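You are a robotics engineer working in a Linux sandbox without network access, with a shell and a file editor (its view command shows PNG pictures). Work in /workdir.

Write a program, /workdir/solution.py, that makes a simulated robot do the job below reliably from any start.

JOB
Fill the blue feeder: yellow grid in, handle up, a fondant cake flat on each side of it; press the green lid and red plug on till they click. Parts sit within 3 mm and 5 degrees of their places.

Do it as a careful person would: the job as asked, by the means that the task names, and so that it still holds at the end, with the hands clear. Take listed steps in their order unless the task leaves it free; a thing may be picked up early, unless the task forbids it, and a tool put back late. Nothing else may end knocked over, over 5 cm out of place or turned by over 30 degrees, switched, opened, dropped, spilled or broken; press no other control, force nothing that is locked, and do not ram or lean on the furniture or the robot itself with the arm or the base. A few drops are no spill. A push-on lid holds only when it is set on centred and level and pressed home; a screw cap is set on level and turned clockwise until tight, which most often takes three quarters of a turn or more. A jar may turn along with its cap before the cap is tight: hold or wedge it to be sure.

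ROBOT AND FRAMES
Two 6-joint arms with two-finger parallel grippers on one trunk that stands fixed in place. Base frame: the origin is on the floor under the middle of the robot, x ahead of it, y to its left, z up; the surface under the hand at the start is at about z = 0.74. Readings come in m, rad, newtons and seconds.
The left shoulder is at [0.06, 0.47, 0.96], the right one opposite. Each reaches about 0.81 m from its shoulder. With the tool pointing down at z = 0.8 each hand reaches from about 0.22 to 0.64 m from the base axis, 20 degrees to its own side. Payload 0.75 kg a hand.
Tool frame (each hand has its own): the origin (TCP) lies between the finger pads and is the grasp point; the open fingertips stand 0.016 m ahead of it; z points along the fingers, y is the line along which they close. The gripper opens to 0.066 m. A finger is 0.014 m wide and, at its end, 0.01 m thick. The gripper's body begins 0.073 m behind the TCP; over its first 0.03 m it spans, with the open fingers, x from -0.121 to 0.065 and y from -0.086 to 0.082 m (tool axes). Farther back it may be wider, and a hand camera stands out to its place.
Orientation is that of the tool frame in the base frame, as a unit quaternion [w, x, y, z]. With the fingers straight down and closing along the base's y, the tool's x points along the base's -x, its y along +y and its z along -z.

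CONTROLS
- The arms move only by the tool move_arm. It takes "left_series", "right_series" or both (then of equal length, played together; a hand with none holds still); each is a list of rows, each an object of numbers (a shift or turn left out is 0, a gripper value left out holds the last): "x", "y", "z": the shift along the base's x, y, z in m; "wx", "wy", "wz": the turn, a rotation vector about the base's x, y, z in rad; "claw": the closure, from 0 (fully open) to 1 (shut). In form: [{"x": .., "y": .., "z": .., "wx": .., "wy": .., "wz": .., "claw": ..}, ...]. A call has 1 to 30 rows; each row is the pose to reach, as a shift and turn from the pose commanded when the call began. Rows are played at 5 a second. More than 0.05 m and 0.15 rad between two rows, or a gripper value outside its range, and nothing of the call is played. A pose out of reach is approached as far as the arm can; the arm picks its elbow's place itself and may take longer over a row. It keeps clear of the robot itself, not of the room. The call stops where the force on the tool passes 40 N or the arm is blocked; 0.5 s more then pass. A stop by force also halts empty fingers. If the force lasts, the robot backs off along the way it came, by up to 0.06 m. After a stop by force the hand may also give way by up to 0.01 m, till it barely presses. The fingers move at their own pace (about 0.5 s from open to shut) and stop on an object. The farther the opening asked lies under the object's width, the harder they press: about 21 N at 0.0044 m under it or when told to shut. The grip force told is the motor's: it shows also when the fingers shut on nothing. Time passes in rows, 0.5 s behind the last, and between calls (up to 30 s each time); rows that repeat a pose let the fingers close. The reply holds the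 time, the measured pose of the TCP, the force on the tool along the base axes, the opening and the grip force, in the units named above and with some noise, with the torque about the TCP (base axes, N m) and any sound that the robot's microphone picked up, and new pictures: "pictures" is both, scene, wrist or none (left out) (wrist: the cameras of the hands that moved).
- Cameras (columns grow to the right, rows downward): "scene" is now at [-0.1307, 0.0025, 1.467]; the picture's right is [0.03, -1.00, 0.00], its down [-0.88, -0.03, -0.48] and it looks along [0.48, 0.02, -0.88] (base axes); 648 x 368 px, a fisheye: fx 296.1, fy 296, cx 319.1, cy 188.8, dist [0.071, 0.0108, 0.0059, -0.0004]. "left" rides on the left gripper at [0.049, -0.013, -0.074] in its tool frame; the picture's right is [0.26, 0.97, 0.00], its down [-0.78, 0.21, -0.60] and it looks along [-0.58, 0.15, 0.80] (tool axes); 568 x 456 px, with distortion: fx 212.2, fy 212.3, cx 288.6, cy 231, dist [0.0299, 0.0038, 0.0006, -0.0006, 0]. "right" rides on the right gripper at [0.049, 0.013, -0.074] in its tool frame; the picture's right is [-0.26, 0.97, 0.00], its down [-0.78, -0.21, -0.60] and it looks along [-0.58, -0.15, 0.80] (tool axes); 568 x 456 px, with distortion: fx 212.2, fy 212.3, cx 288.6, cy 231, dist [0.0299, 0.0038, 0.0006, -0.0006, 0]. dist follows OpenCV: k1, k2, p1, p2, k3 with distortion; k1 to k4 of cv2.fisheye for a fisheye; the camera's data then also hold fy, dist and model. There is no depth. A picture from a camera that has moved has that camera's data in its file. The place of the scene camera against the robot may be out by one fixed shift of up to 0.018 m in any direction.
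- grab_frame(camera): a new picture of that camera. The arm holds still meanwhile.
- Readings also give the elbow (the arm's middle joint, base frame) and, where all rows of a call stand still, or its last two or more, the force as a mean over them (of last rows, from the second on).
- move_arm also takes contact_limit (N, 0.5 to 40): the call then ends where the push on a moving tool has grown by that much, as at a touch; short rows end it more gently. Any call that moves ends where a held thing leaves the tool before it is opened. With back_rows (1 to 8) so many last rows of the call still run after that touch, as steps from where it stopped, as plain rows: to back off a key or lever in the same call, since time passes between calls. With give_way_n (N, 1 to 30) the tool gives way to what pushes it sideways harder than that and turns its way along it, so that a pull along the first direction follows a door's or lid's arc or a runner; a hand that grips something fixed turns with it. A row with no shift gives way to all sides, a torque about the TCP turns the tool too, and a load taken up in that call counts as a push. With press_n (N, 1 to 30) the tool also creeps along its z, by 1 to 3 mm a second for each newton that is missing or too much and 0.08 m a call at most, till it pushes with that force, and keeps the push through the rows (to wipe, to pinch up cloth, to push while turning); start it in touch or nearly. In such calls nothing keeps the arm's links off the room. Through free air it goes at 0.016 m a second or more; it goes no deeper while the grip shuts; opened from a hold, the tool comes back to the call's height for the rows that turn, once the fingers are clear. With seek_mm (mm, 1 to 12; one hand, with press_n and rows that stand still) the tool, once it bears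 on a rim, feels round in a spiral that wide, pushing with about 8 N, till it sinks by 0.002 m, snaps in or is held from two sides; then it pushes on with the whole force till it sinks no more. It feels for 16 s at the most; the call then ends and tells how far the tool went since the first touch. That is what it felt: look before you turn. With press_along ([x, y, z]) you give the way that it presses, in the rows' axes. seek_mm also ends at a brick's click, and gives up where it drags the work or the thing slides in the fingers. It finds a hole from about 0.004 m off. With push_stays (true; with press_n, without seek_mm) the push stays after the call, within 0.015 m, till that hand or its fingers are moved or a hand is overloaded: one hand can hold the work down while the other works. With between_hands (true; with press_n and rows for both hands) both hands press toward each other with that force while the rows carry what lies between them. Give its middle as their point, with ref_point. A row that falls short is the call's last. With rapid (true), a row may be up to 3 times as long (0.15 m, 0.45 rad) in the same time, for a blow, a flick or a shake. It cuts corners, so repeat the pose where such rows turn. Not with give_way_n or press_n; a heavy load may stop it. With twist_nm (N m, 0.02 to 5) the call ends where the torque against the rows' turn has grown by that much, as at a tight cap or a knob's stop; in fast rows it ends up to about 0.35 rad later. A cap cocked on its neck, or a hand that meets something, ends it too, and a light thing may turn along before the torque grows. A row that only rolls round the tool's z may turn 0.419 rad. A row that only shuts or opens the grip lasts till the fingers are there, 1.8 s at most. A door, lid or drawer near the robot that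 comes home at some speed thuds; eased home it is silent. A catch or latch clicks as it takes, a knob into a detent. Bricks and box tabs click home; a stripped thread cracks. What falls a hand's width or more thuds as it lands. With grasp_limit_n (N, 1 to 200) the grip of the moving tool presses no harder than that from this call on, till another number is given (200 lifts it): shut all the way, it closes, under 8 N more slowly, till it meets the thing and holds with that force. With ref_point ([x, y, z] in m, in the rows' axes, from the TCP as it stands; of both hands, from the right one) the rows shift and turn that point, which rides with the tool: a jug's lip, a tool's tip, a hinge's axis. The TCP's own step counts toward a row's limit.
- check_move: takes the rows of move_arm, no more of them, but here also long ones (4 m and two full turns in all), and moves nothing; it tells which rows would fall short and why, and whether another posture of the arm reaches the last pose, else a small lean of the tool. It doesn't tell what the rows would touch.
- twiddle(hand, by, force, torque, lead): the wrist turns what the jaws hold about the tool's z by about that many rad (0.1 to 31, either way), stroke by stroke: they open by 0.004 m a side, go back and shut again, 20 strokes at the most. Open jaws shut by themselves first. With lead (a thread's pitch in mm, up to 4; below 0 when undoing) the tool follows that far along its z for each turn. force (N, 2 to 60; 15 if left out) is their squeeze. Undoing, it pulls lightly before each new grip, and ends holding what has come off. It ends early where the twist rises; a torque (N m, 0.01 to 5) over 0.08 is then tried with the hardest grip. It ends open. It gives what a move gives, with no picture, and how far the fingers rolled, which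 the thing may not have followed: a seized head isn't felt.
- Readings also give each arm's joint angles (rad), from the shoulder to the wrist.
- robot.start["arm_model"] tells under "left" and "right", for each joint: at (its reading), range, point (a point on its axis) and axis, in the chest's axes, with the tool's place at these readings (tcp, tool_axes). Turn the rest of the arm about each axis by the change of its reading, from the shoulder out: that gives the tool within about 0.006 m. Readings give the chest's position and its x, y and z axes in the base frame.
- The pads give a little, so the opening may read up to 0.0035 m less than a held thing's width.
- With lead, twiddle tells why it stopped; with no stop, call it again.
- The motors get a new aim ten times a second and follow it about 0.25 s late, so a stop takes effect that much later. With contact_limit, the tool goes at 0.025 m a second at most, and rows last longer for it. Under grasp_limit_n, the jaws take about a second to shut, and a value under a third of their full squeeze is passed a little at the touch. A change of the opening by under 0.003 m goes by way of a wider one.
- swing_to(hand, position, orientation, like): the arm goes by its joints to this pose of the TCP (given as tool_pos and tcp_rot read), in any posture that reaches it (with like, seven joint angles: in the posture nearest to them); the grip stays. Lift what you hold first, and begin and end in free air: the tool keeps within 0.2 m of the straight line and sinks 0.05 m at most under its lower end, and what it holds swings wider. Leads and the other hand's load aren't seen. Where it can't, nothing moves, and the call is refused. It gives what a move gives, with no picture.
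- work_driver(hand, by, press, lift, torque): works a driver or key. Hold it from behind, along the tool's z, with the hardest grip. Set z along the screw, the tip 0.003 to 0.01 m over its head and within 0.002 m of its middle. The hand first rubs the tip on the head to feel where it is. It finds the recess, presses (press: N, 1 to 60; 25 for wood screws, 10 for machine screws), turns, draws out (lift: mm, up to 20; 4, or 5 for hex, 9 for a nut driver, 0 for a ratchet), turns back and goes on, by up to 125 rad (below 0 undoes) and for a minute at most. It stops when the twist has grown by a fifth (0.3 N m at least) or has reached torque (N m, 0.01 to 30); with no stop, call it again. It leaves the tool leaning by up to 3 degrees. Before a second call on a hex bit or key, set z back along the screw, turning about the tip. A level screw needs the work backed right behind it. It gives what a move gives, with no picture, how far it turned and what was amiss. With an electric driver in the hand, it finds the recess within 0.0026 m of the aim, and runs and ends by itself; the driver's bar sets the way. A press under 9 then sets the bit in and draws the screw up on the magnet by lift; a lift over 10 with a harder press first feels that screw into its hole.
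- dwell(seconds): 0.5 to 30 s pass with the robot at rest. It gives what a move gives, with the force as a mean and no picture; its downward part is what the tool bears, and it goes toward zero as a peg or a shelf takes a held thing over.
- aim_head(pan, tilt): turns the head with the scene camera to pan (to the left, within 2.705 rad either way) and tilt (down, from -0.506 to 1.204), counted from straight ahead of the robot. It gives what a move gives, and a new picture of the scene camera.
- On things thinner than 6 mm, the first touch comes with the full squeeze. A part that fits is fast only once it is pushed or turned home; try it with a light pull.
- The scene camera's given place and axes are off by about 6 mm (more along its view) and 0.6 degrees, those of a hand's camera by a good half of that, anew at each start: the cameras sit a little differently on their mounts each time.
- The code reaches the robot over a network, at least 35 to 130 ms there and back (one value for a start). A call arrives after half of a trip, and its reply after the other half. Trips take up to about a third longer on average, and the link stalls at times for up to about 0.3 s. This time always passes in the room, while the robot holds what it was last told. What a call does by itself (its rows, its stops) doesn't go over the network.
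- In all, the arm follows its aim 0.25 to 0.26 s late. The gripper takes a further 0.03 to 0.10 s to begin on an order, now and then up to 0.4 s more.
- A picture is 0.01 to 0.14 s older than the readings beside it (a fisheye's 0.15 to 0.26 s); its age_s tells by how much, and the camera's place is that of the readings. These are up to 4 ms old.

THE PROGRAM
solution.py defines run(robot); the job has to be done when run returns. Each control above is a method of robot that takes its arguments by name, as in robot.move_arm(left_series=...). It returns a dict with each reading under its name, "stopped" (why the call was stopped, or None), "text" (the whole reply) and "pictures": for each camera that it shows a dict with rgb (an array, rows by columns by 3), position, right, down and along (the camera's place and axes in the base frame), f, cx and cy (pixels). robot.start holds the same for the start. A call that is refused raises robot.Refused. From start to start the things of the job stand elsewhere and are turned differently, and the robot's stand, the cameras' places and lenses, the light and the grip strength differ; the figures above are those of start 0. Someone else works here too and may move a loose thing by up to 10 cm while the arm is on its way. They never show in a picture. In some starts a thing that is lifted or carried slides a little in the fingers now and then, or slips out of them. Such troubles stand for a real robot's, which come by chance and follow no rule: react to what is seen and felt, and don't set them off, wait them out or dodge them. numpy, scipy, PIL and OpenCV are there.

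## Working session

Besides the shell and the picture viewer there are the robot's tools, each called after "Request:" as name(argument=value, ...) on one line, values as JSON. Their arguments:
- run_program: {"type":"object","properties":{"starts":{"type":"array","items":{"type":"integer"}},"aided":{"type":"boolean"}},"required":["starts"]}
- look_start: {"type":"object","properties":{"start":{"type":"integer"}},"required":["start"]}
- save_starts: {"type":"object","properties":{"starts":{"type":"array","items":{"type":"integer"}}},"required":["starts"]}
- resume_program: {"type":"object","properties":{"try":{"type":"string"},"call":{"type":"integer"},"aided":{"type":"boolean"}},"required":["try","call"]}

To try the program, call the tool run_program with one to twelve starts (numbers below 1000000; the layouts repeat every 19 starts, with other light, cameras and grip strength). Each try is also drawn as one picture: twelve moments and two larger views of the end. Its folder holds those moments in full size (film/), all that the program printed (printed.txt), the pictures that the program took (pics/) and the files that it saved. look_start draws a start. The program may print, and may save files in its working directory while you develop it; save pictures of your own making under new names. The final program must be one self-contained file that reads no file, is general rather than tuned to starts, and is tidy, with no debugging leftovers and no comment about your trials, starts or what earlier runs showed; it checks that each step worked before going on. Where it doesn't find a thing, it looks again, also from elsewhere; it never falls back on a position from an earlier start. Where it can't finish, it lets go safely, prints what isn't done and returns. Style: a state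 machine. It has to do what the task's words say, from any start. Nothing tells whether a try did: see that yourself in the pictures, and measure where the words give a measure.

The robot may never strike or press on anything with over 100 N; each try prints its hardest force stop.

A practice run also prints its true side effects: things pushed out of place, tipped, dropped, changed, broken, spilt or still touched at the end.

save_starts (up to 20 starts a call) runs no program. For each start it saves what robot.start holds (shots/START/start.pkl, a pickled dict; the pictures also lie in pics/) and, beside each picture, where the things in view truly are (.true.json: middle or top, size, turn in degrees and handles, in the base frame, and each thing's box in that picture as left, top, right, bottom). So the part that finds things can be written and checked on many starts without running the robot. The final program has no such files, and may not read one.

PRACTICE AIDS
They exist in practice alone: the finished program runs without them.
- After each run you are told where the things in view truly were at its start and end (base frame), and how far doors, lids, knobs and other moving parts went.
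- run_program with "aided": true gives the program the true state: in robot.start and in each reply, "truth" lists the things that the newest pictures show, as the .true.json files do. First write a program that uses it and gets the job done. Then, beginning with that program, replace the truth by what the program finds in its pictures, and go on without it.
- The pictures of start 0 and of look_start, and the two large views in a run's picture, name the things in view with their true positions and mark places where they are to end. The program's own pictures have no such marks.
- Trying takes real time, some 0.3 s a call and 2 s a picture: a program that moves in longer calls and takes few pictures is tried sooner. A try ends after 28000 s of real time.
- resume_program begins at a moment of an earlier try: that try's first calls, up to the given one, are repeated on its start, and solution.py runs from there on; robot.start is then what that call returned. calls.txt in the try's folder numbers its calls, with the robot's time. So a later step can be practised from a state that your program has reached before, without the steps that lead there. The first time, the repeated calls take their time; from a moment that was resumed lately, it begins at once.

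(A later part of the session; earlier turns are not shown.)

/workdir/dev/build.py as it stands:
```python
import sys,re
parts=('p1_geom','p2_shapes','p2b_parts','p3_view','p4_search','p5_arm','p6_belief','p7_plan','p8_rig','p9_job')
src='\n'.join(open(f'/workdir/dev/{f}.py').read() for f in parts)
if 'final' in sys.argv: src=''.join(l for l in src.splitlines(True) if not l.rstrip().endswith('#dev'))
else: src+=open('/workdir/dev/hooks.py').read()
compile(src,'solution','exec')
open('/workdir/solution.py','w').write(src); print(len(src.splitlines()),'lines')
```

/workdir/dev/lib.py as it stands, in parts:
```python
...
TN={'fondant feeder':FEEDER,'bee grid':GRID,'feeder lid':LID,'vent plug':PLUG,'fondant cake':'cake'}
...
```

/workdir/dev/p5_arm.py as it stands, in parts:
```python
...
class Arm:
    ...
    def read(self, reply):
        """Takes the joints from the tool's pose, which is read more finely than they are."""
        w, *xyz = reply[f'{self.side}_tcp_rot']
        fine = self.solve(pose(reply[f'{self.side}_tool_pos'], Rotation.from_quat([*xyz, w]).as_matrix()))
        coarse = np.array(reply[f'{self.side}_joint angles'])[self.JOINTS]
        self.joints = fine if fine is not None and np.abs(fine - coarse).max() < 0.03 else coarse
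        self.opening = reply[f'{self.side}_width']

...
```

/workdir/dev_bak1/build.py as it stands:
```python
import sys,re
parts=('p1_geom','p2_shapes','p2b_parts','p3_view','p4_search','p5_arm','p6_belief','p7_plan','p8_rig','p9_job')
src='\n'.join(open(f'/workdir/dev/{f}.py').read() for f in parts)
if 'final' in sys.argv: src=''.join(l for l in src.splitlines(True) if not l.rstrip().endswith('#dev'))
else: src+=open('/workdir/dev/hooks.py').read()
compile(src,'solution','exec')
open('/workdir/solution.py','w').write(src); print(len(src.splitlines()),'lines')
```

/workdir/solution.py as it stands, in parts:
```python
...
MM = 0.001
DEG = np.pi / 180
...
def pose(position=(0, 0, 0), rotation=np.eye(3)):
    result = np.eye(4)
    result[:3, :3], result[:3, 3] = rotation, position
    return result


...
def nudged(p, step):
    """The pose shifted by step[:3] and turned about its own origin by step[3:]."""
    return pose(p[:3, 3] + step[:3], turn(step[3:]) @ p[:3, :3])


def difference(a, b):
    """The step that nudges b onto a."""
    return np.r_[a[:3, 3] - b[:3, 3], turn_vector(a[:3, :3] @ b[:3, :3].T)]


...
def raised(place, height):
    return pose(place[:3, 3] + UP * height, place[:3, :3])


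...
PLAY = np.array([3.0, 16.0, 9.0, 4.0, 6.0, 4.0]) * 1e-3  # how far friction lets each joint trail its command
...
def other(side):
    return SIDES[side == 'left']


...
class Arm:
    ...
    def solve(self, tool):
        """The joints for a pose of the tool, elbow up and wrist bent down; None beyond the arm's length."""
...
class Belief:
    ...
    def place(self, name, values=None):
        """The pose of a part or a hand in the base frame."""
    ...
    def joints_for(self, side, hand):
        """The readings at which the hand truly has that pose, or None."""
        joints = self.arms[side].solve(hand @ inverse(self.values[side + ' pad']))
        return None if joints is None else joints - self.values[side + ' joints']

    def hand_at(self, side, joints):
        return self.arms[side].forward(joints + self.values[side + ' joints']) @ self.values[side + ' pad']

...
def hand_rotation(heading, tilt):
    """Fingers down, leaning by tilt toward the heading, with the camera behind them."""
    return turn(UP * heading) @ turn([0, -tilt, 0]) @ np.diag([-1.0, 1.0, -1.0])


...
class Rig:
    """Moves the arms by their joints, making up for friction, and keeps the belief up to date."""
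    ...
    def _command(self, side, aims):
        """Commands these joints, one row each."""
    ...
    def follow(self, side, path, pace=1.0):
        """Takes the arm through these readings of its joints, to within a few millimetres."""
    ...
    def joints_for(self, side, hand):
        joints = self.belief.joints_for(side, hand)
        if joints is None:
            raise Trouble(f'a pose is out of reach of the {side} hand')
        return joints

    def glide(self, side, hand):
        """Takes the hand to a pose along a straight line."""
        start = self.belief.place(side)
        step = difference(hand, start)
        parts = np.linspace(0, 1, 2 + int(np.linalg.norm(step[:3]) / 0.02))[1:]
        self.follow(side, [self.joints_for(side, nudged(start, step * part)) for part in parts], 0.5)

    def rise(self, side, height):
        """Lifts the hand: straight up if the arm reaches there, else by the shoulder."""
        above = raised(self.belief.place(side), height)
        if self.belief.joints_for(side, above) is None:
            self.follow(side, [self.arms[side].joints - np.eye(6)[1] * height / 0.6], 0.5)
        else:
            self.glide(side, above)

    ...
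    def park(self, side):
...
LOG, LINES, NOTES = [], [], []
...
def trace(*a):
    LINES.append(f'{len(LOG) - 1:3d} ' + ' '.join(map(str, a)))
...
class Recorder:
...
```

Request:
run_program(starts=[20,21,22], aided=true)

```text
start 20: the program ran to its end; ended at 604 s after 248 calls; force stops 7, the hardest at 40 N; side effects: marker was pushed out of place; feeder lid is still touched; picture: runs/009_start20/film.png
truly, at the start (base frame, m): fondant feeder middle [0.481, 0.055, 0.767], turned -95.0 degrees; bee grid middle [0.448, 0.248, 0.762], turned -108.0 degrees; fondant cake middle [0.39, 0.396, 0.759], turned -61.0 degrees; fondant cake middle [0.543, 0.419, 0.759], turned 89.0 degrees; feeder lid middle [0.476, -0.091, 0.754], turned -88.0 degrees; vent plug middle [0.394, -0.201, 0.751], turned -49.0 degrees; kitchen scale middle [0.44, -0.335, 0.749], turned -90.0 degrees; silicone spatula middle [0.66, 0.36, 0.746], turned -86.0 degrees; marker pen middle [0.63, 0.13, 0.749], turned -82.0 degrees; kitchen scale tare button middle [0.364, -0.39, 0.759], slid to -0.0 (shut 0.0, open 0.002)
truly, at the end (base frame, m): fondant feeder middle [0.471, 0.071, 0.767], turned -102.0 degrees; fondant cake middle [0.495, 0.066, 0.766], turned 78.0 degrees; feeder lid middle [0.471, 0.071, 0.8], turned -102.0 degrees; vent plug middle [0.394, -0.201, 0.751], turned -49.0 degrees; marker pen middle [0.647, 0.132, 0.75], turned -82.0 degrees; top wax paper sheet middle [0.714, -0.193, 0.741]; silicone spatula middle [0.66, 0.36, 0.746], turned -86.0 degrees; kitchen scale middle [0.44, -0.335, 0.749], turned -90.0 degrees; opened carton front flap middle [0.888, 0.117, 0.985], turned to -0.0 degrees (shut 0.0, open 150.0); yellow-ended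 wooden block middle [0.819, -0.322, 0.797], turned -135.0 degrees; plain wooden block middle [0.822, -0.337, 0.759], turned -137.0 degrees
truly, parts that move: kitchen scale tare button slides from 0 (shut) to 2 (open) mm: -0 at the start, -0 to -0 on the way, -0 at the end; opened carton front flap turns from 0 (shut) to 150 (open) degrees: -0 at the start, -0 to -0 on the way, -0 at the end; opened carton left flap turns from 0 (shut) to 150 (open) degrees: -0 at the start, -0 to -0 on the way, -0 at the end
carry: stopped in row 10 (right hand): the held thing left the tool; the commanded pose is now the measured one
release: the right arm fell short
align: stopped in row 8 (left hand): the force on the tool passed its limit at 40 N (the readings are from after the stop); the commanded pose is now the measured one
carry: stopped in row 7 (left hand): the force on the tool passed its limit at 40 N (the readings are from after the stop); the commanded pose is now the measured one
carry: stopped in row 5 (left hand): the force on the tool passed its limit at 40 N (the readings are from after the stop); the commanded pose is now the measured one
carry: stopped in row 3 (left hand): the force on the tool passed its limit at 40 N (the readings are from after the stop); the commanded pose is now the measured one
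align: stopped in row 7 (left hand): the force on the tool passed its limit at 40 N (the readings are from after the stop); the commanded pose is now the measured one
carry: stopped in row 5 (left hand): the force on the tool passed its limit at 40 N (the readings are from after the stop); the commanded pose is now the measured one
carry: stopped in row 4 (left hand): the force on the tool passed its limit at 40 N (the readings are from after the stop); the commanded pose is now the measured one
press: the lid didn't click
give_up: the left arm fell short
Not done: lid, plug
 grid [0.2 -1.3 1.6 -0.2 -0.6 -0.0];  first cake [0.3 -4.3 0.3 0.2 -0.3 0.0];  second cake [2.7 2.5 0.3 -0.5 -0.1 -0.4]

start 21: the program ran to its end; ended at 16 s after 4 calls; force stops 0; side effects: none; picture: runs/009_start21/film.png
truly, at the start (base frame, m): fondant feeder middle [0.5, -0.001, 0.767], turned -91.0 degrees; bee grid middle [0.572, 0.157, 0.762], turned -96.0 degrees; fondant cake middle [0.409, 0.276, 0.759], turned -93.0 degrees; fondant cake middle [0.62, 0.396, 0.759], turned -77.0 degrees; feeder lid middle [0.485, -0.141, 0.754], turned -91.0 degrees; vent plug middle [0.613, -0.123, 0.751], turned 53.0 degrees; marker pen middle [0.68, 0.08, 0.749], turned -82.0 degrees; silicone spatula middle [0.71, 0.31, 0.746], turned -86.0 degrees; kitchen scale middle [0.49, -0.385, 0.749], turned -90.0 degrees
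truly, at the end (base frame, m): fondant feeder middle [0.5, -0.001, 0.767], turned -91.0 degrees; bee grid middle [0.572, 0.157, 0.762], turned -96.0 degrees; fondant cake middle [0.409, 0.276, 0.759], turned -93.0 degrees; fondant cake middle [0.62, 0.396, 0.759], turned -77.0 degrees; feeder lid middle [0.485, -0.141, 0.754], turned -91.0 degrees; vent plug middle [0.613, -0.123, 0.751], turned 53.0 degrees; kitchen scale tare button middle [0.414, -0.44, 0.759], slid to -0.0 (shut 0.0, open 0.002); kitchen scale middle [0.49, -0.385, 0.749], turned -90.0 degrees; wire bow middle [0.698, 0.65, 0.75], turned -90.0 degrees
truly, parts that move: kitchen scale tare button slides from 0 (shut) to 2 (open) mm: -0 at the start, -0 to -0 on the way, -0 at the end
choose: no hand can take the grid to its place
choose: no hand can take the grid to its place
choose: no hand can take the grid to its place
choose: no hand can take the grid to its place
choose: no hand can take the grid to its place
choose: no hand can take the grid to its place
choose: no hand can take the grid to its place
choose: no hand can take the grid to its place
choose: no hand can take the grid to its place
choose: no hand can take the grid to its place
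Not done: grid, first cake, second cake, lid, plug

start 22: the program ran to its end; ended at 1813 s after 667 calls; force stops 0; side effects: none; picture: runs/009_start22/film.png
truly, at the start (base frame, m): fondant feeder middle [0.383, -0.11, 0.767], turned -90.0 degrees; bee grid middle [0.432, 0.067, 0.762], turned 0.0 degrees; fondant cake middle [0.394, 0.173, 0.759], turned 2.0 degrees; fondant cake middle [0.4, 0.311, 0.759], turned -171.0 degrees; feeder lid middle [0.382, -0.25, 0.754], turned -93.0 degrees; vent plug middle [0.46, -0.363, 0.751], turned -169.0 degrees; kitchen scale middle [0.39, -0.485, 0.749], turned -90.0 degrees; marker pen middle [0.58, -0.02, 0.749], turned -82.0 degrees; kitchen scale tare button middle [0.314, -0.54, 0.759], slid to -0.0 (shut 0.0, open 0.002)
truly, at the end (base frame, m): fondant feeder middle [0.362, 0.071, 0.767], turned -89.0 degrees; fondant cake middle [0.387, 0.071, 0.766], turned 93.0 degrees; feeder lid middle [0.362, 0.071, 0.8], turned 90.0 degrees; vent plug middle [0.46, -0.363, 0.751], turned -169.0 degrees; kitchen scale tare button middle [0.314, -0.54, 0.759], slid to -0.0 (shut 0.0, open 0.002); kitchen scale middle [0.39, -0.485, 0.749], turned -90.0 degrees; wire bow middle [0.598, 0.55, 0.75], turned -90.0 degrees
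truly, parts that move: kitchen scale tare button slides from 0 (shut) to 2 (open) mm: -0 at the start, -0 to -0 on the way, -0 at the end; opened carton front flap turns from 0 (shut) to 150 (open) degrees: -0 at the start, -0 to -0 on the way, -0 at the end; opened carton left flap turns from 0 (shut) to 150 (open) degrees: -0 at the start, -0 to -0 on the way, -0 at the end
lower_cake: the first cake won't line up with its place
lower_cake: the first cake won't line up with its place
lower_cake: the first cake won't line up with its place
lower_cake: the first cake won't line up with its place
lower_cake: the first cake won't line up with its place
lower_cake: the first cake won't line up with its place
lower_cake: the first cake won't line up with its place
lower_cake: the second cake won't line up with its place
lower_cake: the second cake won't line up with its place
reach: the lid isn't where it was
release: the right arm fell short
align: the lid won't line up with its place
press: the lid didn't click
recover: the left arm fell short
carry: the feeder isn't where it was
choose: the feeder is nowhere to be seen
choose: the feeder is nowhere to be seen
choose: the feeder is nowhere to be seen
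choose: the feeder is nowhere to be seen
Not done: lid, plug
 grid [-0.2 -0.2 1.5 -0.1 0.2 0.2];  first cake [-0.3 5.1 -0.0 -1.0 0.2 0.4];  second cake [-0.2 -4.1 0.0 0.5 -0.2 0.4]
```

```bash
cd /workdir; cut -c1-190 runs/009_start20/trace.txt | head -230
```

```text
  0 mount left True
  0 mount right True
  0 == survey 
  4 known ['feeder', 'lid', 'grid', 'first cake', 'second cake', 'plug']
  4 == choose 
  4 plan grid left 8.2 tilt -10
  4 == approach grid
  7    see l:grid 0.98/416/5
  7 == reach grid
 10    hops 2.4 0.3 [0.3 -0.1 -0.5 0.2 0.1 0.1]
 11    see l:grid 0.98/359/0
 13    see l:grid 0.93/331/1
 13    grip error [0.2 0.7 0.5 0.1 0.1 0.3]
 13 == grasp grid
 14    width 0.003
 16    see l:grid 0.97/300/0
 16    in hand [-1.3 -0.2 0.1 0.6 -0.3 -0.1]
 16 == carry grid
 19    see l:feed 0.50/29/-1  r:feed 0.89/284/3  s:feed 0.91/247/2
 23    see l:grid 0.97/294/0  l:feed 0.88/45/0  r:grid 0.90/251/17  r:feed 0.90/138/10  s:grid 0.64/117/1  s:feed 0.80/106/0
 23    offset [2.0 2.6 71.3 2.7 -1.7 -0.3] in hand [-1.2 -0.3 0.1 0.5 -0.3 0.0]
 23 == align grid
 27    hops 2.4 0.9 0.7 0.3 [0.1 -0.0 0.8 -0.0 -0.2 0.0]
 28    see l:grid 0.95/289/204  l:feed 0.94/75/3  r:grid 0.89/218/8  r:feed 0.88/132/16  s:grid 0.51/80/2  s:feed 0.82/71/0
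 28    offset [0.4 -1.9 52.6 -1.1 0.5 -0.1] in hand [-1.8 -0.8 2.8 1.1 -0.2 0.3]
 30    hops 1.4 0.4 [-0.1 -0.3 0.9 -0.1 0.2 -0.1]
 31    see l:grid 0.97/289/23  l:feed 0.90/44/0  r:grid 0.88/238/8  r:feed 0.90/113/4  s:grid 0.48/103/-1  s:feed 0.82/72/0
 31    offset [-0.5 1.1 56.4 0.7 -0.0 -0.1] in hand [-1.7 -0.5 2.9 0.8 -0.3 0.1]
 32    hops 0.5 [0.1 0.1 0.7 0.1 0.1 0.3]
 33    see l:grid 0.97/288/8  l:feed 0.88/45/1  r:grid 0.90/240/7  r:feed 0.88/117/5  s:grid 0.60/120/2  s:feed 0.79/71/0
 33    offset [0.4 0.5 55.7 0.4 0.0 0.4] in hand [-1.7 -0.5 2.9 0.7 -0.3 0.1]
 33 == lower grid
 35    see l:grid 0.90/231/0  l:feed 0.96/147/3  r:grid 0.89/147/4  r:feed 0.93/193/14  s:grid 0.34/45/-1  s:feed 0.71/101/2
 35    offset [1.1 0.5 40.5 0.8 -0.8 0.1] in hand [-1.7 -0.3 3.0 0.3 -0.6 -0.0]
 37    see l:grid 0.94/231/3  l:feed 0.94/184/5  r:grid 0.77/48/2  r:feed 0.97/192/4  s:grid 0.29/19/-1  s:feed 0.86/144/1
 37    offset [0.2 -1.1 1.8 -0.4 -0.3 0.0] in hand [-1.4 -1.0 2.9 1.3 -0.1 0.2]
 37 == release grid
 39 == check grid
 40    see l:feed 0.96/221/1  l:grid 0.93/321/3  r:feed 0.98/217/6  r:grid 0.79/75/3  s:feed 0.87/159/1  s:grid 0.20/47/-1
 40 FINAL offset grid [0.2 -1.3 1.6 -0.2 -0.6 -0.0]
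 40 == choose grid
 40 plan first cake left 1.4 tilt -10
 40 == approach first cake
 43    see l:firs 0.91/90/3
 43 == reach first cake
 46    hops 2.5 0.2 [0.2 -0.1 -0.4 0.2 -0.1 0.1]
 47    see l:firs 0.85/84/1
 49    see l:firs 0.83/82/1
 49    grip error [0.6 0.7 0.6 -0.0 -0.0 0.2]
 49 == grasp first cake
 50    width 0.0421
 52    see l:firs 0.82/75/1
 52    in hand [0.1 0.0 0.4 0.1 -1.5 0.0]
 52 == carry first cake
 54    see l:feed -  r:feed 0.82/267/3  s:feed 0.86/172/1
 56    see l:firs 0.80/70/0  l:feed 0.92/115/1  r:firs 0.84/127/8  r:feed 0.91/238/0  s:firs 0.80/81/1  s:feed 0.83/129/1
 56    offset [2.7 -0.2 71.4 0.2 -1.4 -0.2] in hand [0.3 -0.3 0.2 0.2 -1.2 0.1]
 56 == align first cake
 57    hops 1.8 [-1.4 1.1 -1.1 -0.1 0.2 0.2]
 58    see l:firs 0.84/72/0  l:feed 0.92/112/1  r:firs 0.80/105/4  r:feed 0.83/215/1  s:firs 0.65/47/0  s:feed 0.85/115/1
 58    offset [0.8 1.4 50.5 0.0 0.4 0.2] in hand [0.4 -0.4 0.2 0.4 -1.0 0.0]
 58 == lower_cake first cake
 62    hops 1.0 1.1 0.7 [-0.4 0.6 -0.2 -0.1 0.1 -0.1]
 63    see l:firs 0.80/69/18  l:feed 0.95/175/6  r:firs 0.67/51/4  r:feed 0.77/227/10  s:firs 0.72/22/-1  s:feed 0.89/101/1
 63    offset [-0.4 -0.2 22.2 -0.1 -0.1 0.2] in hand [0.2 -0.5 0.7 0.6 -1.2 0.1]
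 65    see l:firs 0.91/79/15  l:feed 0.95/183/1  r:firs 0.68/42/2  r:feed 0.77/219/5  s:firs 0.37/12/-1  s:feed 0.84/103/1
 65    offset [-0.1 -0.6 14.2 -0.3 -0.3 0.2] in hand [0.0 -0.5 1.1 0.6 -1.3 0.1]
 65 == release first cake
 67 == check first cake
 68    see l:feed 0.96/244/4  l:firs 0.89/85/7  r:feed 0.72/232/2  r:firs 0.83/49/7  s:feed 0.86/151/1  s:firs 0.87/48/0
 68 FINAL offset first cake [0.3 -4.3 0.3 0.2 -0.3 0.0]
 68 == choose first cake
 68 plan second cake left 7.0 tilt 20
 68 == approach second cake
 71    see l:seco 0.86/97/2
 71 == reach second cake
 74    hops 3.6 1.0 [-0.5 -0.8 -0.1 0.3 -0.1 0.1]
 75    see l:seco 0.82/95/1
 77    see l:seco 0.81/94/1
 77    grip error [-1.3 -0.2 -1.0 0.3 -0.1 0.2]
 77 == grasp second cake
 78    width 0.0417
 80    see l:seco 0.71/70/2
 80    in hand [0.2 0.3 -0.2 -0.1 -1.0 -0.0]
 80 == carry second cake
 82    see l:feed -  r:feed 0.74/203/5  s:feed 0.92/182/1
 86    see l:seco 0.68/85/3  l:feed 0.67/103/4  r:seco 0.80/105/5  r:feed 0.70/145/3  s:seco 0.90/89/1  s:feed 0.88/131/0
 86    offset [1.2 1.2 63.0 2.3 -3.0 -0.5] in hand [0.2 0.3 -1.0 0.1 -0.2 0.2]
 86 == align second cake
 87    hops 1.7 [-1.6 -0.6 -1.2 0.1 0.0 0.0]
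 88    see l:seco 0.74/82/0  l:feed 0.81/115/1  r:seco 0.84/100/1  r:feed 0.69/139/3  s:seco 0.81/73/0  s:feed 0.89/125/0
 88    offset [-0.4 1.7 50.5 0.2 -0.0 0.1] in hand [0.2 0.3 -1.1 0.0 -0.3 0.2]
 88 == lower_cake second cake
 91    hops 0.9 0.6 [-0.6 -0.0 0.1 0.2 0.1 -0.0]
 92    see l:seco 0.86/77/3  l:feed 0.79/162/1  r:seco 0.80/61/2  r:feed 0.70/138/1  s:seco 0.73/43/1  s:feed 0.88/124/0
 92    offset [0.2 0.9 24.6 0.1 -0.4 -0.0] in hand [0.1 0.3 -1.2 -0.1 -0.1 0.2]
 94    see l:seco 0.84/77/1  l:feed 0.75/147/1  r:seco 0.80/60/6  r:feed 0.72/168/4  s:seco 0.81/27/0  s:feed 0.86/122/0
 94    offset [0.6 0.1 16.0 -0.1 -0.5 -0.1] in hand [0.1 0.4 -1.3 -0.2 -0.0 0.3]
 94 == release second cake
 96 == check second cake
 97    see l:feed 0.87/179/5  l:seco 0.48/47/-1  r:feed 0.69/197/2  r:seco 0.88/65/6  s:feed 0.84/152/2  s:seco 0.88/52/1
 97 FINAL offset second cake [2.7 2.5 0.3 -0.5 -0.1 -0.4]
 97 == choose second cake
 97 plan lid right 7.8 tilt 35
 97 == approach lid
101    see r:lid 0.80/175/9
101 == reach lid
103    hops 1.3 [-0.7 -0.9 -1.2 -0.2 -0.1 0.4]
104    see r:lid 0.67/185/9
106    see r:lid 0.72/183/2
106    grip error [-0.4 -2.0 -1.0 0.1 0.3 0.5]
106 == grasp lid
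107    width 0.0373
109    see r:lid 0.63/153/1
109    in hand [-2.4 -0.1 0.1 0.6 -0.1 0.4]
109 == carry lid
112    see r:feed 0.70/71/2  l:feed 0.76/171/5  s:feed 0.85/156/2
113    TEXT stopped in row 10 (right hand): the held thing left the tool; the commanded pose is now the measured one
113 TROUBLE stopped in row 10 (right hand): the held thing left the tool; the commanded pose is now the measured one
113 == recover lid
114 == choose lid
115    searched left missing []
115 plan lid right 9.5 tilt 30
115 == approach lid
118    see r:lid 0.86/191/6
118 == reach lid
120    hops 1.3 [-0.3 1.3 0.5 0.3 -0.2 0.1]
121    see r:lid 0.74/171/1
123    see r:lid 0.65/151/0
123    grip error [0.6 0.6 -0.2 0.2 -0.2 0.1]
123 == grasp lid
124    width 0.0367
126    see r:lid 0.51/113/0
126    in hand [0.2 -0.0 -0.8 0.3 -0.2 0.3]
126 == carry lid
127    see r:feed 0.81/28/2  l:feed 0.78/160/2  s:feed 0.90/164/2
129    see r:lid 0.63/123/0  r:feed -  l:lid 0.94/238/5  l:feed 0.92/111/30  s:lid 0.64/71/1  s:feed 0.79/73/0
129    offset [2.0 1.4 30.3 0.2 -0.0 1.4] in hand [0.3 -0.0 -0.7 0.3 -0.3 0.2]
129 == align lid
131    hops 1.0 0.4 [0.2 -0.4 -0.1 0.0 -0.3 0.1]
132    see r:lid 0.63/119/0  r:feed -  l:lid 0.96/218/1  l:feed 0.94/78/1  s:lid 0.86/85/1  s:feed 0.81/51/0
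132    offset [-0.6 -0.3 11.6 -0.2 0.0 0.0] in hand [0.2 -0.0 -0.7 0.3 -0.3 0.2]
132 == lower lid
134    see r:lid 0.65/122/0  r:feed -  l:lid 0.96/221/1  l:feed 0.93/70/0  s:lid 0.81/90/1  s:feed 0.78/42/0
134    offset [0.9 -0.4 1.9 -0.4 -0.3 0.0] in hand [0.2 -0.0 -0.7 0.4 -0.3 0.3]
134 == press lid
135    TEXT heard: snap
135    press 19 [-1.5, -1.4, 18.7] [0.4849, 0.0636, 0.814] None
135 == release lid
137 TROUBLE the right arm fell short
137 == recover lid
137 == choose lid
137 plan lid left 1.1 tilt 15
137 == approach lid
142    see l:lid 0.80/185/2
142 == reach lid
144    hops 0.9 [0.0 -0.9 1.7 -0.2 0.4 -0.1]
145    see l:lid 0.85/187/1
147    see l:lid 0.69/151/1
147    grip error [-0.4 0.3 0.7 0.1 0.4 -0.1]
147 == grasp lid
148    width 0.0372
150    see l:lid 0.75/146/1
150    in hand [-1.0 0.2 0.3 0.4 -1.2 -0.1]
150 == carry lid
154    see l:feed -  r:feed 0.65/90/2  s:feed 0.40/32/-1
156    see l:lid 0.79/151/0  l:feed -  r:lid 0.91/242/10  r:feed 0.39/30/-1  s:lid 0.86/116/2  s:feed 0.55/60/7
156    offset [-1.4 2.8 21.5 1.0 -0.3 1.0] in hand [-1.0 0.2 0.3 0.4 -1.4 -0.1]
156 == align lid
157    TEXT stopped in row 8 (left hand): the force on the tool passed its limit at 40 N (the readings are from after the stop); the commanded pose is now the measured one
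157 TROUBLE stopped in row 8 (left hand): the force on the tool passed its limit at 40 N (the readings are from after the stop); the commanded pose is now the measured one
157 == recover lid
159    see l:lid 0.72/146/0
159 == carry lid
160    see l:feed -  r:feed 0.35/39/-1  s:feed 0.63/55/41
161    TEXT stopped in row 7 (left hand): the force on the tool passed its limit at 40 N (the readings are from after the stop); the commanded pose is now the measured one
161 TROUBLE stopped in row 7 (left hand): the force on the tool passed its limit at 40 N (the readings are from after the stop); the commanded pose is now the measured one
161 == recover lid
163    see l:lid 0.77/151/0
163 == carry lid
165    see l:feed -  r:feed 0.17/25/-1  s:feed 0.40/31/-1  l!:feed -  r!:feed 0.70/39/232  s!:feed 0.28/35/-1
166    TEXT stopped in row 5 (left hand): the force on the tool passed its limit at 40 N (the readings are from after the stop); the commanded pose is now the measured one
166 TROUBLE stopped in row 5 (left hand): the force on the tool passed its limit at 40 N (the readings are from after the stop); the commanded pose is now the measured one
166 == recover lid
168    see l:lid 0.74/156/0
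168 == carry lid
170    see l:feed -  r:feed 0.39/44/-1  s:feed 0.89/101/39
171    TEXT stopped in row 3 (left hand): the force on the tool passed its limit at 40 N (the readings are from after the stop); the commanded pose is now the measured one
171 TROUBLE stopped in row 3 (left hand): the force on the tool passed its limit at 40 N (the readings are from after the stop); the commanded pose is now the measured one
171 == recover lid
173    see l:lid 0.74/156/0
173 == set_down lid
179    hops 2.5 0.6 [0.5 -0.1 -0.7 0.1 -0.3 -0.2]
182 == choose lid
182 plan lid left 1.2 tilt 15
182 == approach lid
184    see l:lid 0.90/206/4
184 == reach lid
187    hops 2.7 0.7 [0.2 -0.7 1.0 0.1 0.1 -0.1]
188    see l:lid 0.88/192/2
190    see l:lid 0.71/154/1
190    grip error [1.3 1.5 -2.1 0.4 -0.1 -0.2]
190 == grasp lid
191    width 0.0372
193    see l:lid 0.71/141/1
193    in hand [-1.0 0.0 -2.0 0.7 -1.5 -0.1]
193 == carry lid
196    see l:feed 0.00/0/-1  r:feed 0.00/0/-1  s:feed 0.09/12/-1  l!:feed 0.00/0/-1  r!:feed 0.51/79/199  s!:feed 0.77/53/1
198    see l:lid 0.75/142/0  l:feed -  r:lid 0.91/262/13  r:feed 0.35/46/-1  s:lid 0.73/90/7  s:feed 0.74/57/54
198    offset [-1.7 7.1 27.8 0.9 0.2 0.6] in hand [-1.0 0.1 -1.9 0.7 -1.6 -0.1]
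198 == align lid
203    hops 4.5 1.0 0.8 1.1 0.3 [0.2 0.1 0.1 -0.0 0.0 0.2]
204    see l:lid 0.75/141/0  l:feed -  r:lid 0.90/265/1  r:feed 0.64/57/9  s:lid 0.89/102/2  s:feed 0.59/47/10
204    offset [-3.2 -2.5 10.5 -0.2 0.0 -4.1] in hand [-1.0 0.1 -1.9 0.7 -1.7 -0.1]
211    TEXT stopped in row 7 (left hand): the force on the tool passed its limit at 40 N (the readings are from after the stop); the commanded pose is now the measured one
211 TROUBLE stopped in row 7 (left hand): the force on the tool passed its limit at 40 N (the readings are from after the stop); the commanded pose is now the measured one
211 == recover lid
213    see l:lid 0.67/135/0
213 == carry lid
215    see l:feed -  r:feed 0.13/25/-1  s:feed 0.56/59/50
216    TEXT stopped in row 5 (left hand): the force on the tool passed its limit at 40 N (the readings are from after the stop); the commanded pose is now the measured one
216 TROUBLE stopped in row 5 (left hand): the force on the tool passed its limit at 40 N (the readings are from after the stop); the commanded pose is now the measured one
216 == recover lid
218    see l:lid 0.71/139/0
218 == carry lid
220    see l:feed -  r:feed 0.14/22/-1  s:feed 0.33/40/-1  l!:feed -  r!:feed 0.34/47/-1  s!:feed 0.58/59/57
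221    TEXT stopped in row 4 (left hand): the force on the tool passed its limit at 40 N (the readings are from after the stop); the commanded pose is now the measured one
221 TROUBLE stopped in row 4 (left hand): the force on the tool passed its limit at 40 N (the readings are from after the stop); the commanded pose is now the measured one
221 == recover lid
223    see l:lid 0.71/141/0
```

```bash
cd /workdir && cat > dev/calls.py <<'EOF'
exec(open('/workdir/dev/lib.py').read())
# usage: calls.py run side a-b,...
log=pickle.load(open(f'runs/{sys.argv[1]}/log.pkl','rb')); side={'l':'left','r':'right'}[sys.argv[2]]
for rg in sys.argv[3].split(','):
  a,b=map(int,(rg+'-'+rg).split('-')[:2])
  for i in range(a,b+1):
    name,kw,rep,ex=log[i]; rows=kw.get(side+'_series',[])
    last={k:round(v*(1e3 if k!='claw' else 1),2 if k=='claw' else 0) for k,v in rows[-1].items()} if rows else ''
    print(i,len(rows),' '.join(f'{k}{v:g}' for k,v in dict(last).items()),{k:v for k,v in kw.items() if 'series' not in k} or '','|',rep[side+'_tool_pos'],rep[side+'_contact_force'],rep[side+'_width'],rep['t'])
    if rep.get('truth') and rep.get('pictures'):
        T={(t['name'],tuple(t['centre'])):t for t in rep['truth'] if t['name'] in TN}
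        print('      ','; '.join(f"{TN[t['name']][:4]} {[round(c*1e3) for c in t['centre']]} {t.get('yaw')}"+(f" tilt {t['tilt']}" if t.get('tilt') else '') for t in T.values()))
EOF
python3 dev/calls.py 009_start20 l 63-68,94-97; python3 dev/calls.py 009_start20 r 133-138;  python3 dev/calls.py 005_start0 r 152-155
```

```text
63 1 z0 {'pictures': 'both'} | [0.4516, 0.0635, 0.8148] [-1.5, 0.9, 0.0] 0.0421 170.9
       feed [482, 55, 767] -95.0; grid [483, 55, 767] 85.0; cake [390, 396, 759] -61.0; cake [451, 58, 786] 85.0; lid [476, -91, 754] -88.0; plug [394, -201, 751] -49.0
64 2 x-0 y-0 z-8 wx-0 wy0 wz-0  | [0.4521, 0.0634, 0.8082] [1.1, -0.1, 1.5] 0.0421 173.2
65 1 z0 {'pictures': 'both'} | [0.4518, 0.0637, 0.8073] [1.6, -0.6, 1.6] 0.0421 174.1
       feed [482, 55, 767] -95.0; grid [483, 55, 767] 85.0; cake [390, 396, 759] -61.0; cake [451, 58, 778] 85.0; lid [476, -91, 754] -88.0; plug [394, -201, 751] -49.0
66 1 claw0.32  | [0.452, 0.064, 0.8068] [-3.2, 2.0, 2.2] 0.0447 176.7
67 11 x3 y-2 z92 wx-27 wy-31 wz3  | [0.4545, 0.0636, 0.8805] [1.4, -0.5, -5.5] 0.0447 179.6
68 1 z0 {'pictures': 'both'} | [0.4546, 0.0635, 0.8817] [0.3, -1.9, -4.9] 0.0447 180.3
       feed [477, 56, 767] -95.0; grid [477, 56, 766] 85.0; cake [390, 396, 759] -61.0; cake [449, 58, 766] 85.0; lid [476, -91, 754] -88.0; plug [394, -201, 751] -49.0
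94 1 z0 {'pictures': 'both'} | [0.5077, 0.0541, 0.8072] [-2.0, -0.2, 1.0] 0.0417 242.5
       feed [476, 56, 767] -95.0; grid [477, 56, 766] 85.0; cake [508, 54, 781] 85.0 tilt 1; cake [449, 58, 766] 85.0; lid [476, -91, 754] -88.0; plug [394, -201, 751] -49.0
95 1 claw0.32  | [0.5078, 0.0538, 0.8062] [4.6, -4.2, 2.5] 0.0448 244.9
96 11 x5 y-2 z94 wx-16 wy-32 wz7  | [0.5107, 0.0536, 0.881] [1.9, -1.6, -5.4] 0.0448 247.8
97 1 z0 {'pictures': 'both'} | [0.5108, 0.0536, 0.8814] [6.0, -4.8, -4.6] 0.0448 248.5
       feed [482, 55, 767] -95.0; grid [481, 56, 766] 85.0; cake [508, 55, 766] 85.0; cake [449, 58, 766] 85.0; lid [476, -91, 754] -88.0; plug [394, -201, 751] -49.0
133 4 x-0 y-0 z-14 wx-0 wy-0 wz0  | [0.4797, 0.057, 0.8188] [3.8, 6.5, 6.4] 0.0367 328.1
134 1 z0 {'pictures': 'both'} | [0.4797, 0.0571, 0.8188] [5.2, 6.3, 6.3] 0.0367 328.9
       feed [482, 57, 767] -96.0; lid [482, 58, 801] -96.0; plug [394, -201, 751] -49.0
135 15 z0 {'press_n': 19, 'press_along': [0, 0, -1]} | [0.4849, 0.0636, 0.814] [-1.5, -1.4, 18.7] 0.0365 333.7
136 1 claw0.14  | [0.4806, 0.0676, 0.8138] [-7.1, -7.8, 17.3] 0.0547 334.7
137 10 x1 y2 z84 wx16 wy-9 wz1  | [0.4775, 0.0526, 0.8411] [2.8, 4.7, -5.4] 0.0562 337.3
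138 0   | [0.4776, 0.0526, 0.8421] [1.5, 1.6, -6.3] 0.0562 338.8
152 20 z0 {'press_n': 25, 'press_along': [0, 0, -1]} | [0.3101, 0.0507, 0.8179] [-4.9, -11.6, 27.7] 0.0373 416.1
153 1 z0 {'pictures': 'both'} | [0.3101, 0.0507, 0.8179] [-5.3, -11.7, 28.1] 0.0373 416.9
       feed [309, 55, 767] -100.0; grid [308, 54, 766] 80.0; cake [338, 48, 766] -99.0; cake [279, 61, 766] -100.0; lid [309, 55, 800] 80.0; plug [354, -201, 751] 70.0
154 1 claw0.26  | [0.3159, 0.0511, 0.8183] [2.0, 2.5, 26.5] 0.0495 419.2
155 12 x3 y5 z94 wx31 wy-20 wz7  | [0.3091, 0.0435, 0.8629] [4.1, 5.9, -4.0] 0.0491 422.2
```

```bash
cd /workdir && grep -n -v "==" runs/009_start22/trace.txt | cut -d: -f2- | cut -c1-170 | sed -n '1,75p'
```

```text
  0 mount right True
  0 mount left True
  4 known ['feeder', 'lid', 'grid', 'first cake', 'second cake', 'plug']
  4 plan grid left 15.7 tilt 25
  8    see l:grid 0.98/317/6
 10    hops 1.5 [-1.4 0.6 0.3 0.1 0.0 0.1]
 11    see l:grid 0.96/418/1
 13    see l:grid 0.88/349/1
 13    grip error [-1.6 1.7 -0.4 0.3 0.5 0.3]
 14    width 0.003
 16    see l:grid 0.93/339/1
 16    in hand [-2.7 -0.4 0.4 0.5 -0.4 0.0]
 18    see l:feed 0.88/39/1  r:feed 0.79/234/6  s:feed 0.93/236/5
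 21    see l:grid 0.97/343/4  l:feed 0.20/18/-1  r:grid 0.92/157/14  r:feed 0.74/191/2  s:grid 0.34/50/-1  s:feed 0.83/84/1
 21    offset [-3.2 -8.7 75.3 -2.3 1.1 -0.8] in hand [-2.1 -0.3 0.2 0.5 -0.4 -0.0]
 29    hops 1.2 1.4 1.1 1.7 0.9 1.3 0.4 [0.0 -0.4 -0.2 0.1 0.1 -0.1]
 30    see l:grid 0.92/349/0  l:feed 0.03/16/-1  r:grid 0.93/149/4  r:feed 0.73/166/16  s:grid 0.44/72/-1  s:feed 0.81/75/3
 30    offset [3.0 0.1 56.8 0.1 -0.1 -0.3] in hand [-2.1 -0.3 0.1 0.5 -0.4 -0.1]
 34    hops 1.0 2.3 1.2 0.6 [0.6 -0.1 -0.4 -0.3 0.1 0.0]
 35    see l:grid 0.95/354/0  l:feed 0.07/15/-1  r:grid 0.91/145/2  r:feed 0.73/191/3  s:grid 0.50/83/2  s:feed 0.82/72/2
 35    offset [0.1 1.0 53.9 0.1 -0.3 -0.2] in hand [-2.1 -0.3 0.1 0.5 -0.4 -0.1]
 39    hops 1.5 1.9 0.7 0.7 [0.6 -0.1 2.1 0.1 -0.0 -0.0]
 40    see l:grid 0.94/350/0  l:feed 0.24/21/-1  r:grid 0.85/137/2  r:feed 0.66/157/246  s:grid 0.47/78/-1  s:feed 0.85/81/1
 40    offset [6.4 4.3 57.2 0.2 -0.0 -0.2] in hand [-2.1 -0.3 0.1 0.5 -0.4 -0.1]
 49    hops 3.8 1.4 1.6 1.1 1.0 1.2 3.7 0.7 [0.2 -0.6 1.7 -0.1 -0.3 0.1]
 50    see l:grid 0.94/353/0  l:feed 0.07/22/-1  r:grid 0.90/145/1  r:feed 0.66/182/1  s:grid 0.53/88/2  s:feed 0.85/74/0
 50    offset [0.0 0.4 56.1 0.2 -0.1 0.0] in hand [-2.1 -0.3 0.1 0.5 -0.4 -0.1]
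 52    see l:grid 0.87/297/0  l:feed 0.69/157/1  r:grid 0.84/44/0  r:feed 0.85/220/3  s:grid 0.65/54/1  s:feed 0.87/106/4
 52    offset [-0.9 0.0 40.1 0.1 -0.2 0.1] in hand [-2.2 -0.3 0.2 0.6 -0.5 -0.1]
 54    see l:grid 0.91/229/1  l:feed 0.73/96/1  r:grid 0.84/56/0  r:feed 0.87/234/4  s:grid 0.47/26/-1  s:feed 0.93/161/7
 54    offset [-0.0 -0.4 1.6 0.0 -0.0 0.2] in hand [-2.0 -0.3 0.1 0.6 0.2 -0.2]
 57    see l:feed 0.79/169/1  l:grid 0.88/322/2  r:feed 0.81/258/5  r:grid 0.86/74/3  s:feed 0.83/143/5  s:grid 0.23/39/-1
 57 FINAL offset grid [-0.2 -0.2 1.5 -0.1 0.2 0.2]
 57 plan first cake left 6.3 tilt 20
 61    see l:firs 0.93/94/3
 64    hops 3.1 0.5 [-0.3 -0.0 -0.2 0.1 0.2 -0.3]
 65    see l:firs 0.85/97/1
 67    see l:firs 0.87/97/1
 67    grip error [-0.2 0.2 1.1 -0.1 -0.1 -0.3]
 68    width 0.0416
 70    see l:firs 0.79/68/0
 70    in hand [0.2 -0.1 0.6 0.2 0.0 -0.2]
 73    see l:feed 0.90/43/1  r:feed 0.90/247/3  s:feed 0.88/172/3
 76    see l:firs 0.80/87/0  l:feed 0.63/135/2  r:firs 0.90/89/6  r:feed 0.91/212/2  s:firs 0.55/59/1  s:feed 0.88/131/1
 76    offset [-3.0 0.7 65.6 0.3 3.2 0.1] in hand [0.2 -0.3 0.4 0.3 0.8 -0.3]
 79    hops 5.1 2.1 1.1 [1.0 0.5 0.7 0.1 -0.2 0.2]
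 80    see l:firs 0.89/93/1  l:feed 0.46/77/-1  r:firs 0.88/82/8  r:feed 0.92/207/1  s:firs 0.72/67/2  s:feed 0.86/123/1
 80    offset [-0.4 0.8 52.9 0.2 0.0 0.1] in hand [0.2 -0.3 0.4 0.4 0.8 -0.2]
 84    hops 1.2 1.4 0.7 [-0.5 -0.5 0.9 -0.0 0.1 -0.2]
 85    see l:firs 0.83/93/5  l:feed 0.61/82/9  r:firs 0.76/59/5  r:feed 0.95/228/89  s:firs 0.66/26/0  s:feed 0.87/107/1
 85    offset [2.9 0.4 23.3 -0.1 0.1 0.1] in hand [0.1 -0.3 0.5 0.4 0.6 -0.3]
 87    hops 1.9 0.6 [-0.6 -0.1 0.2 0.0 0.1 0.0]
 88    see l:firs 0.82/82/4  l:feed 0.22/24/-1  r:firs 0.83/64/3  r:feed 0.96/234/12  s:firs 0.79/26/0  s:feed 0.87/105/1
 88    offset [1.9 -1.1 23.8 -0.1 -0.1 0.2] in hand [0.1 -0.3 0.5 0.4 0.5 -0.3]
 90    hops 0.8 0.6 [-0.5 -0.2 -0.4 0.1 -0.1 0.1]
 91    see l:firs 0.68/75/2  l:feed 0.37/59/-1  r:firs 0.79/65/2  r:feed 0.97/239/21  s:firs 0.72/22/-1  s:feed 0.88/106/3
 91    offset [0.9 -0.7 22.6 0.0 0.0 0.2] in hand [0.0 -0.3 0.5 0.5 0.4 -0.4]
 92    hops 0.4 [0.2 -0.2 1.2 -0.0 0.1 0.2]
 93    see l:firs 0.81/94/2  l:feed 0.49/66/-1  r:firs 0.81/65/3  r:feed 0.97/237/15  s:firs 0.62/19/-1  s:feed 0.82/103/4
 93    offset [0.8 -0.3 24.3 -0.1 0.0 0.2] in hand [0.1 -0.3 0.4 0.5 0.5 -0.4]
 95    see l:firs 0.68/78/2  l:feed 0.61/91/11  r:firs 0.85/67/4  r:feed 0.96/249/6  s:firs 0.76/27/1  s:feed 0.84/101/2
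 95    offset [2.8 1.6 16.4 0.1 -0.2 0.3] in hand [0.0 -0.4 0.4 0.5 0.4 -0.4]
 99    hops 4.5 1.0 0.3 [0.3 -0.1 -0.8 0.1 0.0 -0.0]
100    see l:firs 0.78/86/6  l:feed 0.55/77/8  r:firs 0.76/63/12  r:feed 0.96/247/102  s:firs 0.64/25/-1  s:feed 0.87/107/1
100    offset [2.8 3.0 22.7 -0.1 0.3 0.9] in hand [-0.0 -0.4 0.4 0.5 0.3 -0.3]
102    hops 1.4 0.4 [-0.1 -0.4 -0.4 0.0 0.1 0.1]
103    see l:firs 0.80/72/2  l:feed 0.56/75/5  r:firs 0.71/57/17  r:feed 0.96/251/106  s:firs 0.62/24/-1  s:feed 0.85/105/1
103    offset [2.4 1.1 21.9 -0.0 0.2 0.6] in hand [-0.1 -0.4 0.4 0.5 0.3 -0.3]
106    hops 1.4 0.9 0.7 [0.3 -0.6 0.3 -0.3 0.1 0.1]
107    see l:firs 0.80/69/1  l:feed 0.25/33/-1  r:firs 0.86/67/4  r:feed 0.97/253/3  s:firs 0.62/26/0  s:feed 0.75/98/1
107    offset [2.1 -0.9 23.3 -0.1 -0.3 -0.0] in hand [-0.1 -0.4 0.4 0.5 0.3 -0.3]
109    hops 1.0 0.6 [0.3 -0.5 0.8 0.1 0.0 -0.1]
110    see l:firs 0.71/75/2  l:feed 0.55/78/14  r:firs 0.79/65/15  r:feed 0.96/249/79  s:firs 0.52/20/-1  s:feed 0.80/111/1
110    offset [1.0 0.9 23.9 0.1 0.4 0.3] in hand [-0.1 -0.4 0.5 0.5 0.3 -0.3]
113    hops 1.9 1.0 0.6 [0.5 -0.1 -0.3 0.2 0.1 0.1]
```

```bash
cd /workdir && cat > dev/x3.py <<'EOF'

def run(robot):
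    robot=Recorder(robot)
    rig=Rig(robot); rng=np.random.default_rng(1)
    np.set_printoptions(precision=1,formatter={'float':'{:5.1f}'.format},linewidth=200)
    try:
      for side,P in (('left',pose((0.40,-0.08,0.87),hand_rotation(-np.pi/2,25*DEG))),('right',pose((0.33,0.05,0.86),hand_rotation(np.pi/2,-10*DEG)))):
        rig.park(other(side)); arm=rig.arms[side]; B=rig.belief
        rig.follow(side,[rig.joints_for(side,raised(P,0.05))])
        for trial in range(4):
            want=nudged(P,np.r_[rng.uniform(-5,5,2)*MM,0,rng.uniform(-1,1,3)*DEG])
            rig.glide(side,raised(want,0.04)); rig.glide(side,raised(want,0.02))
            trace(side,'glide',difference(B.place(side),raised(want,0.02))*1e3,'play',arm.play*1e3)
            ways=np.sign(arm.play)
            for h in (17,14,14,14,11,8,5,2,0,0,0):
                hand=B.place(side); down=max(0,hand[2,3]-want[2,3]-h*MM); down*=down>0.7*MM
                ch=rig.joints_for(side,raised(hand,-down))-arm.joints
                J=np.array([difference(B.hand_at(side,arm.joints+np.eye(6)[j]*1e-4),hand)/1e-4 for j in (3,4,5)]).T
                e=difference(want,hand)[[0,1,5]]
                ch[3:]+=np.linalg.solve(J[[0,1,5]],e)*0.9
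                new=np.where(np.abs(ch)>1.2e-3,np.sign(ch),ways)
                aim=arm.joints+arm.play+ch+(new-ways)*PLAY*0.6; ways=new
                rig._command(side,[aim])
                trace(side,h,difference(B.place(side),raised(want,h*MM))*1e3,'ch',ch*1e3,'play',arm.play*1e3)
        rig.rise(side,0.08)
    finally:
        open('trace.txt','w').write('\n'.join(LINES)+'\n')
EOF
python3 dev/build.py && cat dev/x3.py >> solution.py
```

```text
1549 lines
```

Request:
run_program(starts=[0])

```text
start 0: the program crashed; ended at 76 s after 58 calls; force stops 0; side effects: none; picture: runs/010_start0/film.png
truly, at the start (base frame, m): fondant feeder middle [0.34, 0.064, 0.767], turned -94.0 degrees; bee grid middle [0.319, 0.212, 0.762], turned -97.0 degrees; fondant cake middle [0.406, 0.47, 0.759], turned 162.0 degrees; fondant cake middle [0.329, 0.319, 0.759], turned 171.0 degrees; feeder lid middle [0.335, -0.087, 0.754], turned -100.0 degrees; vent plug middle [0.354, -0.201, 0.751], turned 70.0 degrees; marker pen middle [0.53, 0.13, 0.749], turned -82.0 degrees; silicone spatula middle [0.56, 0.36, 0.746], turned -86.0 degrees; top wax paper sheet middle [0.614, -0.193, 0.741]; middle wax paper sheet middle [0.613, -0.195, 0.741]; bottom wax paper sheet middle [0.612, -0.197, 0.74]; kitchen scale middle [0.34, -0.335, 0.749], turned -90.0 degrees; wire bow middle [0.548, 0.7, 0.75], turned -90.0 degrees; opened carton front flap middle [0.788, 0.117, 0.985], turned to -0.0 degrees (shut 0.0, open 150.0)
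truly, at the end (base frame, m): fondant feeder middle [0.34, 0.064, 0.767], turned -94.0 degrees; bee grid middle [0.319, 0.212, 0.762], turned -97.0 degrees; fondant cake middle [0.406, 0.47, 0.759], turned 162.0 degrees; fondant cake middle [0.329, 0.319, 0.759], turned 171.0 degrees; feeder lid middle [0.335, -0.087, 0.754], turned -100.0 degrees; vent plug middle [0.354, -0.201, 0.751], turned 70.0 degrees; kitchen scale tare button middle [0.264, -0.39, 0.759], slid to -0.0 (shut 0.0, open 0.002); kitchen scale middle [0.34, -0.335, 0.749], turned -90.0 degrees; wire bow middle [0.548, 0.7, 0.75], turned -90.0 degrees; silicone spatula middle [0.56, 0.36, 0.746], turned -86.0 degrees
truly, parts that move: opened carton front flap turns from 0 (shut) to 150 (open) degrees: -0 at the start, -0 to -0 on the way, -0 at the end; opened carton left flap turns from 0 (shut) to 150 (open) degrees: -0 at the start, -0 to -0 on the way, -0 at the end; opened carton right flap turns from 0 (shut) to 150 (open) degrees: -0 at the start, -0 to -0 on the way, -0 at the end; kitchen scale tare button slides from 0 (shut) to 2 (open) mm: -0 at the start, -0 to -0 on the way, -0 at the end
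Traceback (most recent call last):
  File "solution.py", line 1558, in run
    rig.follow(side,[rig.joints_for(side,raised(P,0.05))])
                     ~~~~~~~~~~~~~~^^^^^^^^^^^^^^^^^^^^^
  File "solution.py", line 1061, in joints_for
    raise Trouble(f'a pose is out of reach of the {side} hand')
<run_path>.Trouble: a pose is out of reach of the right hand
```

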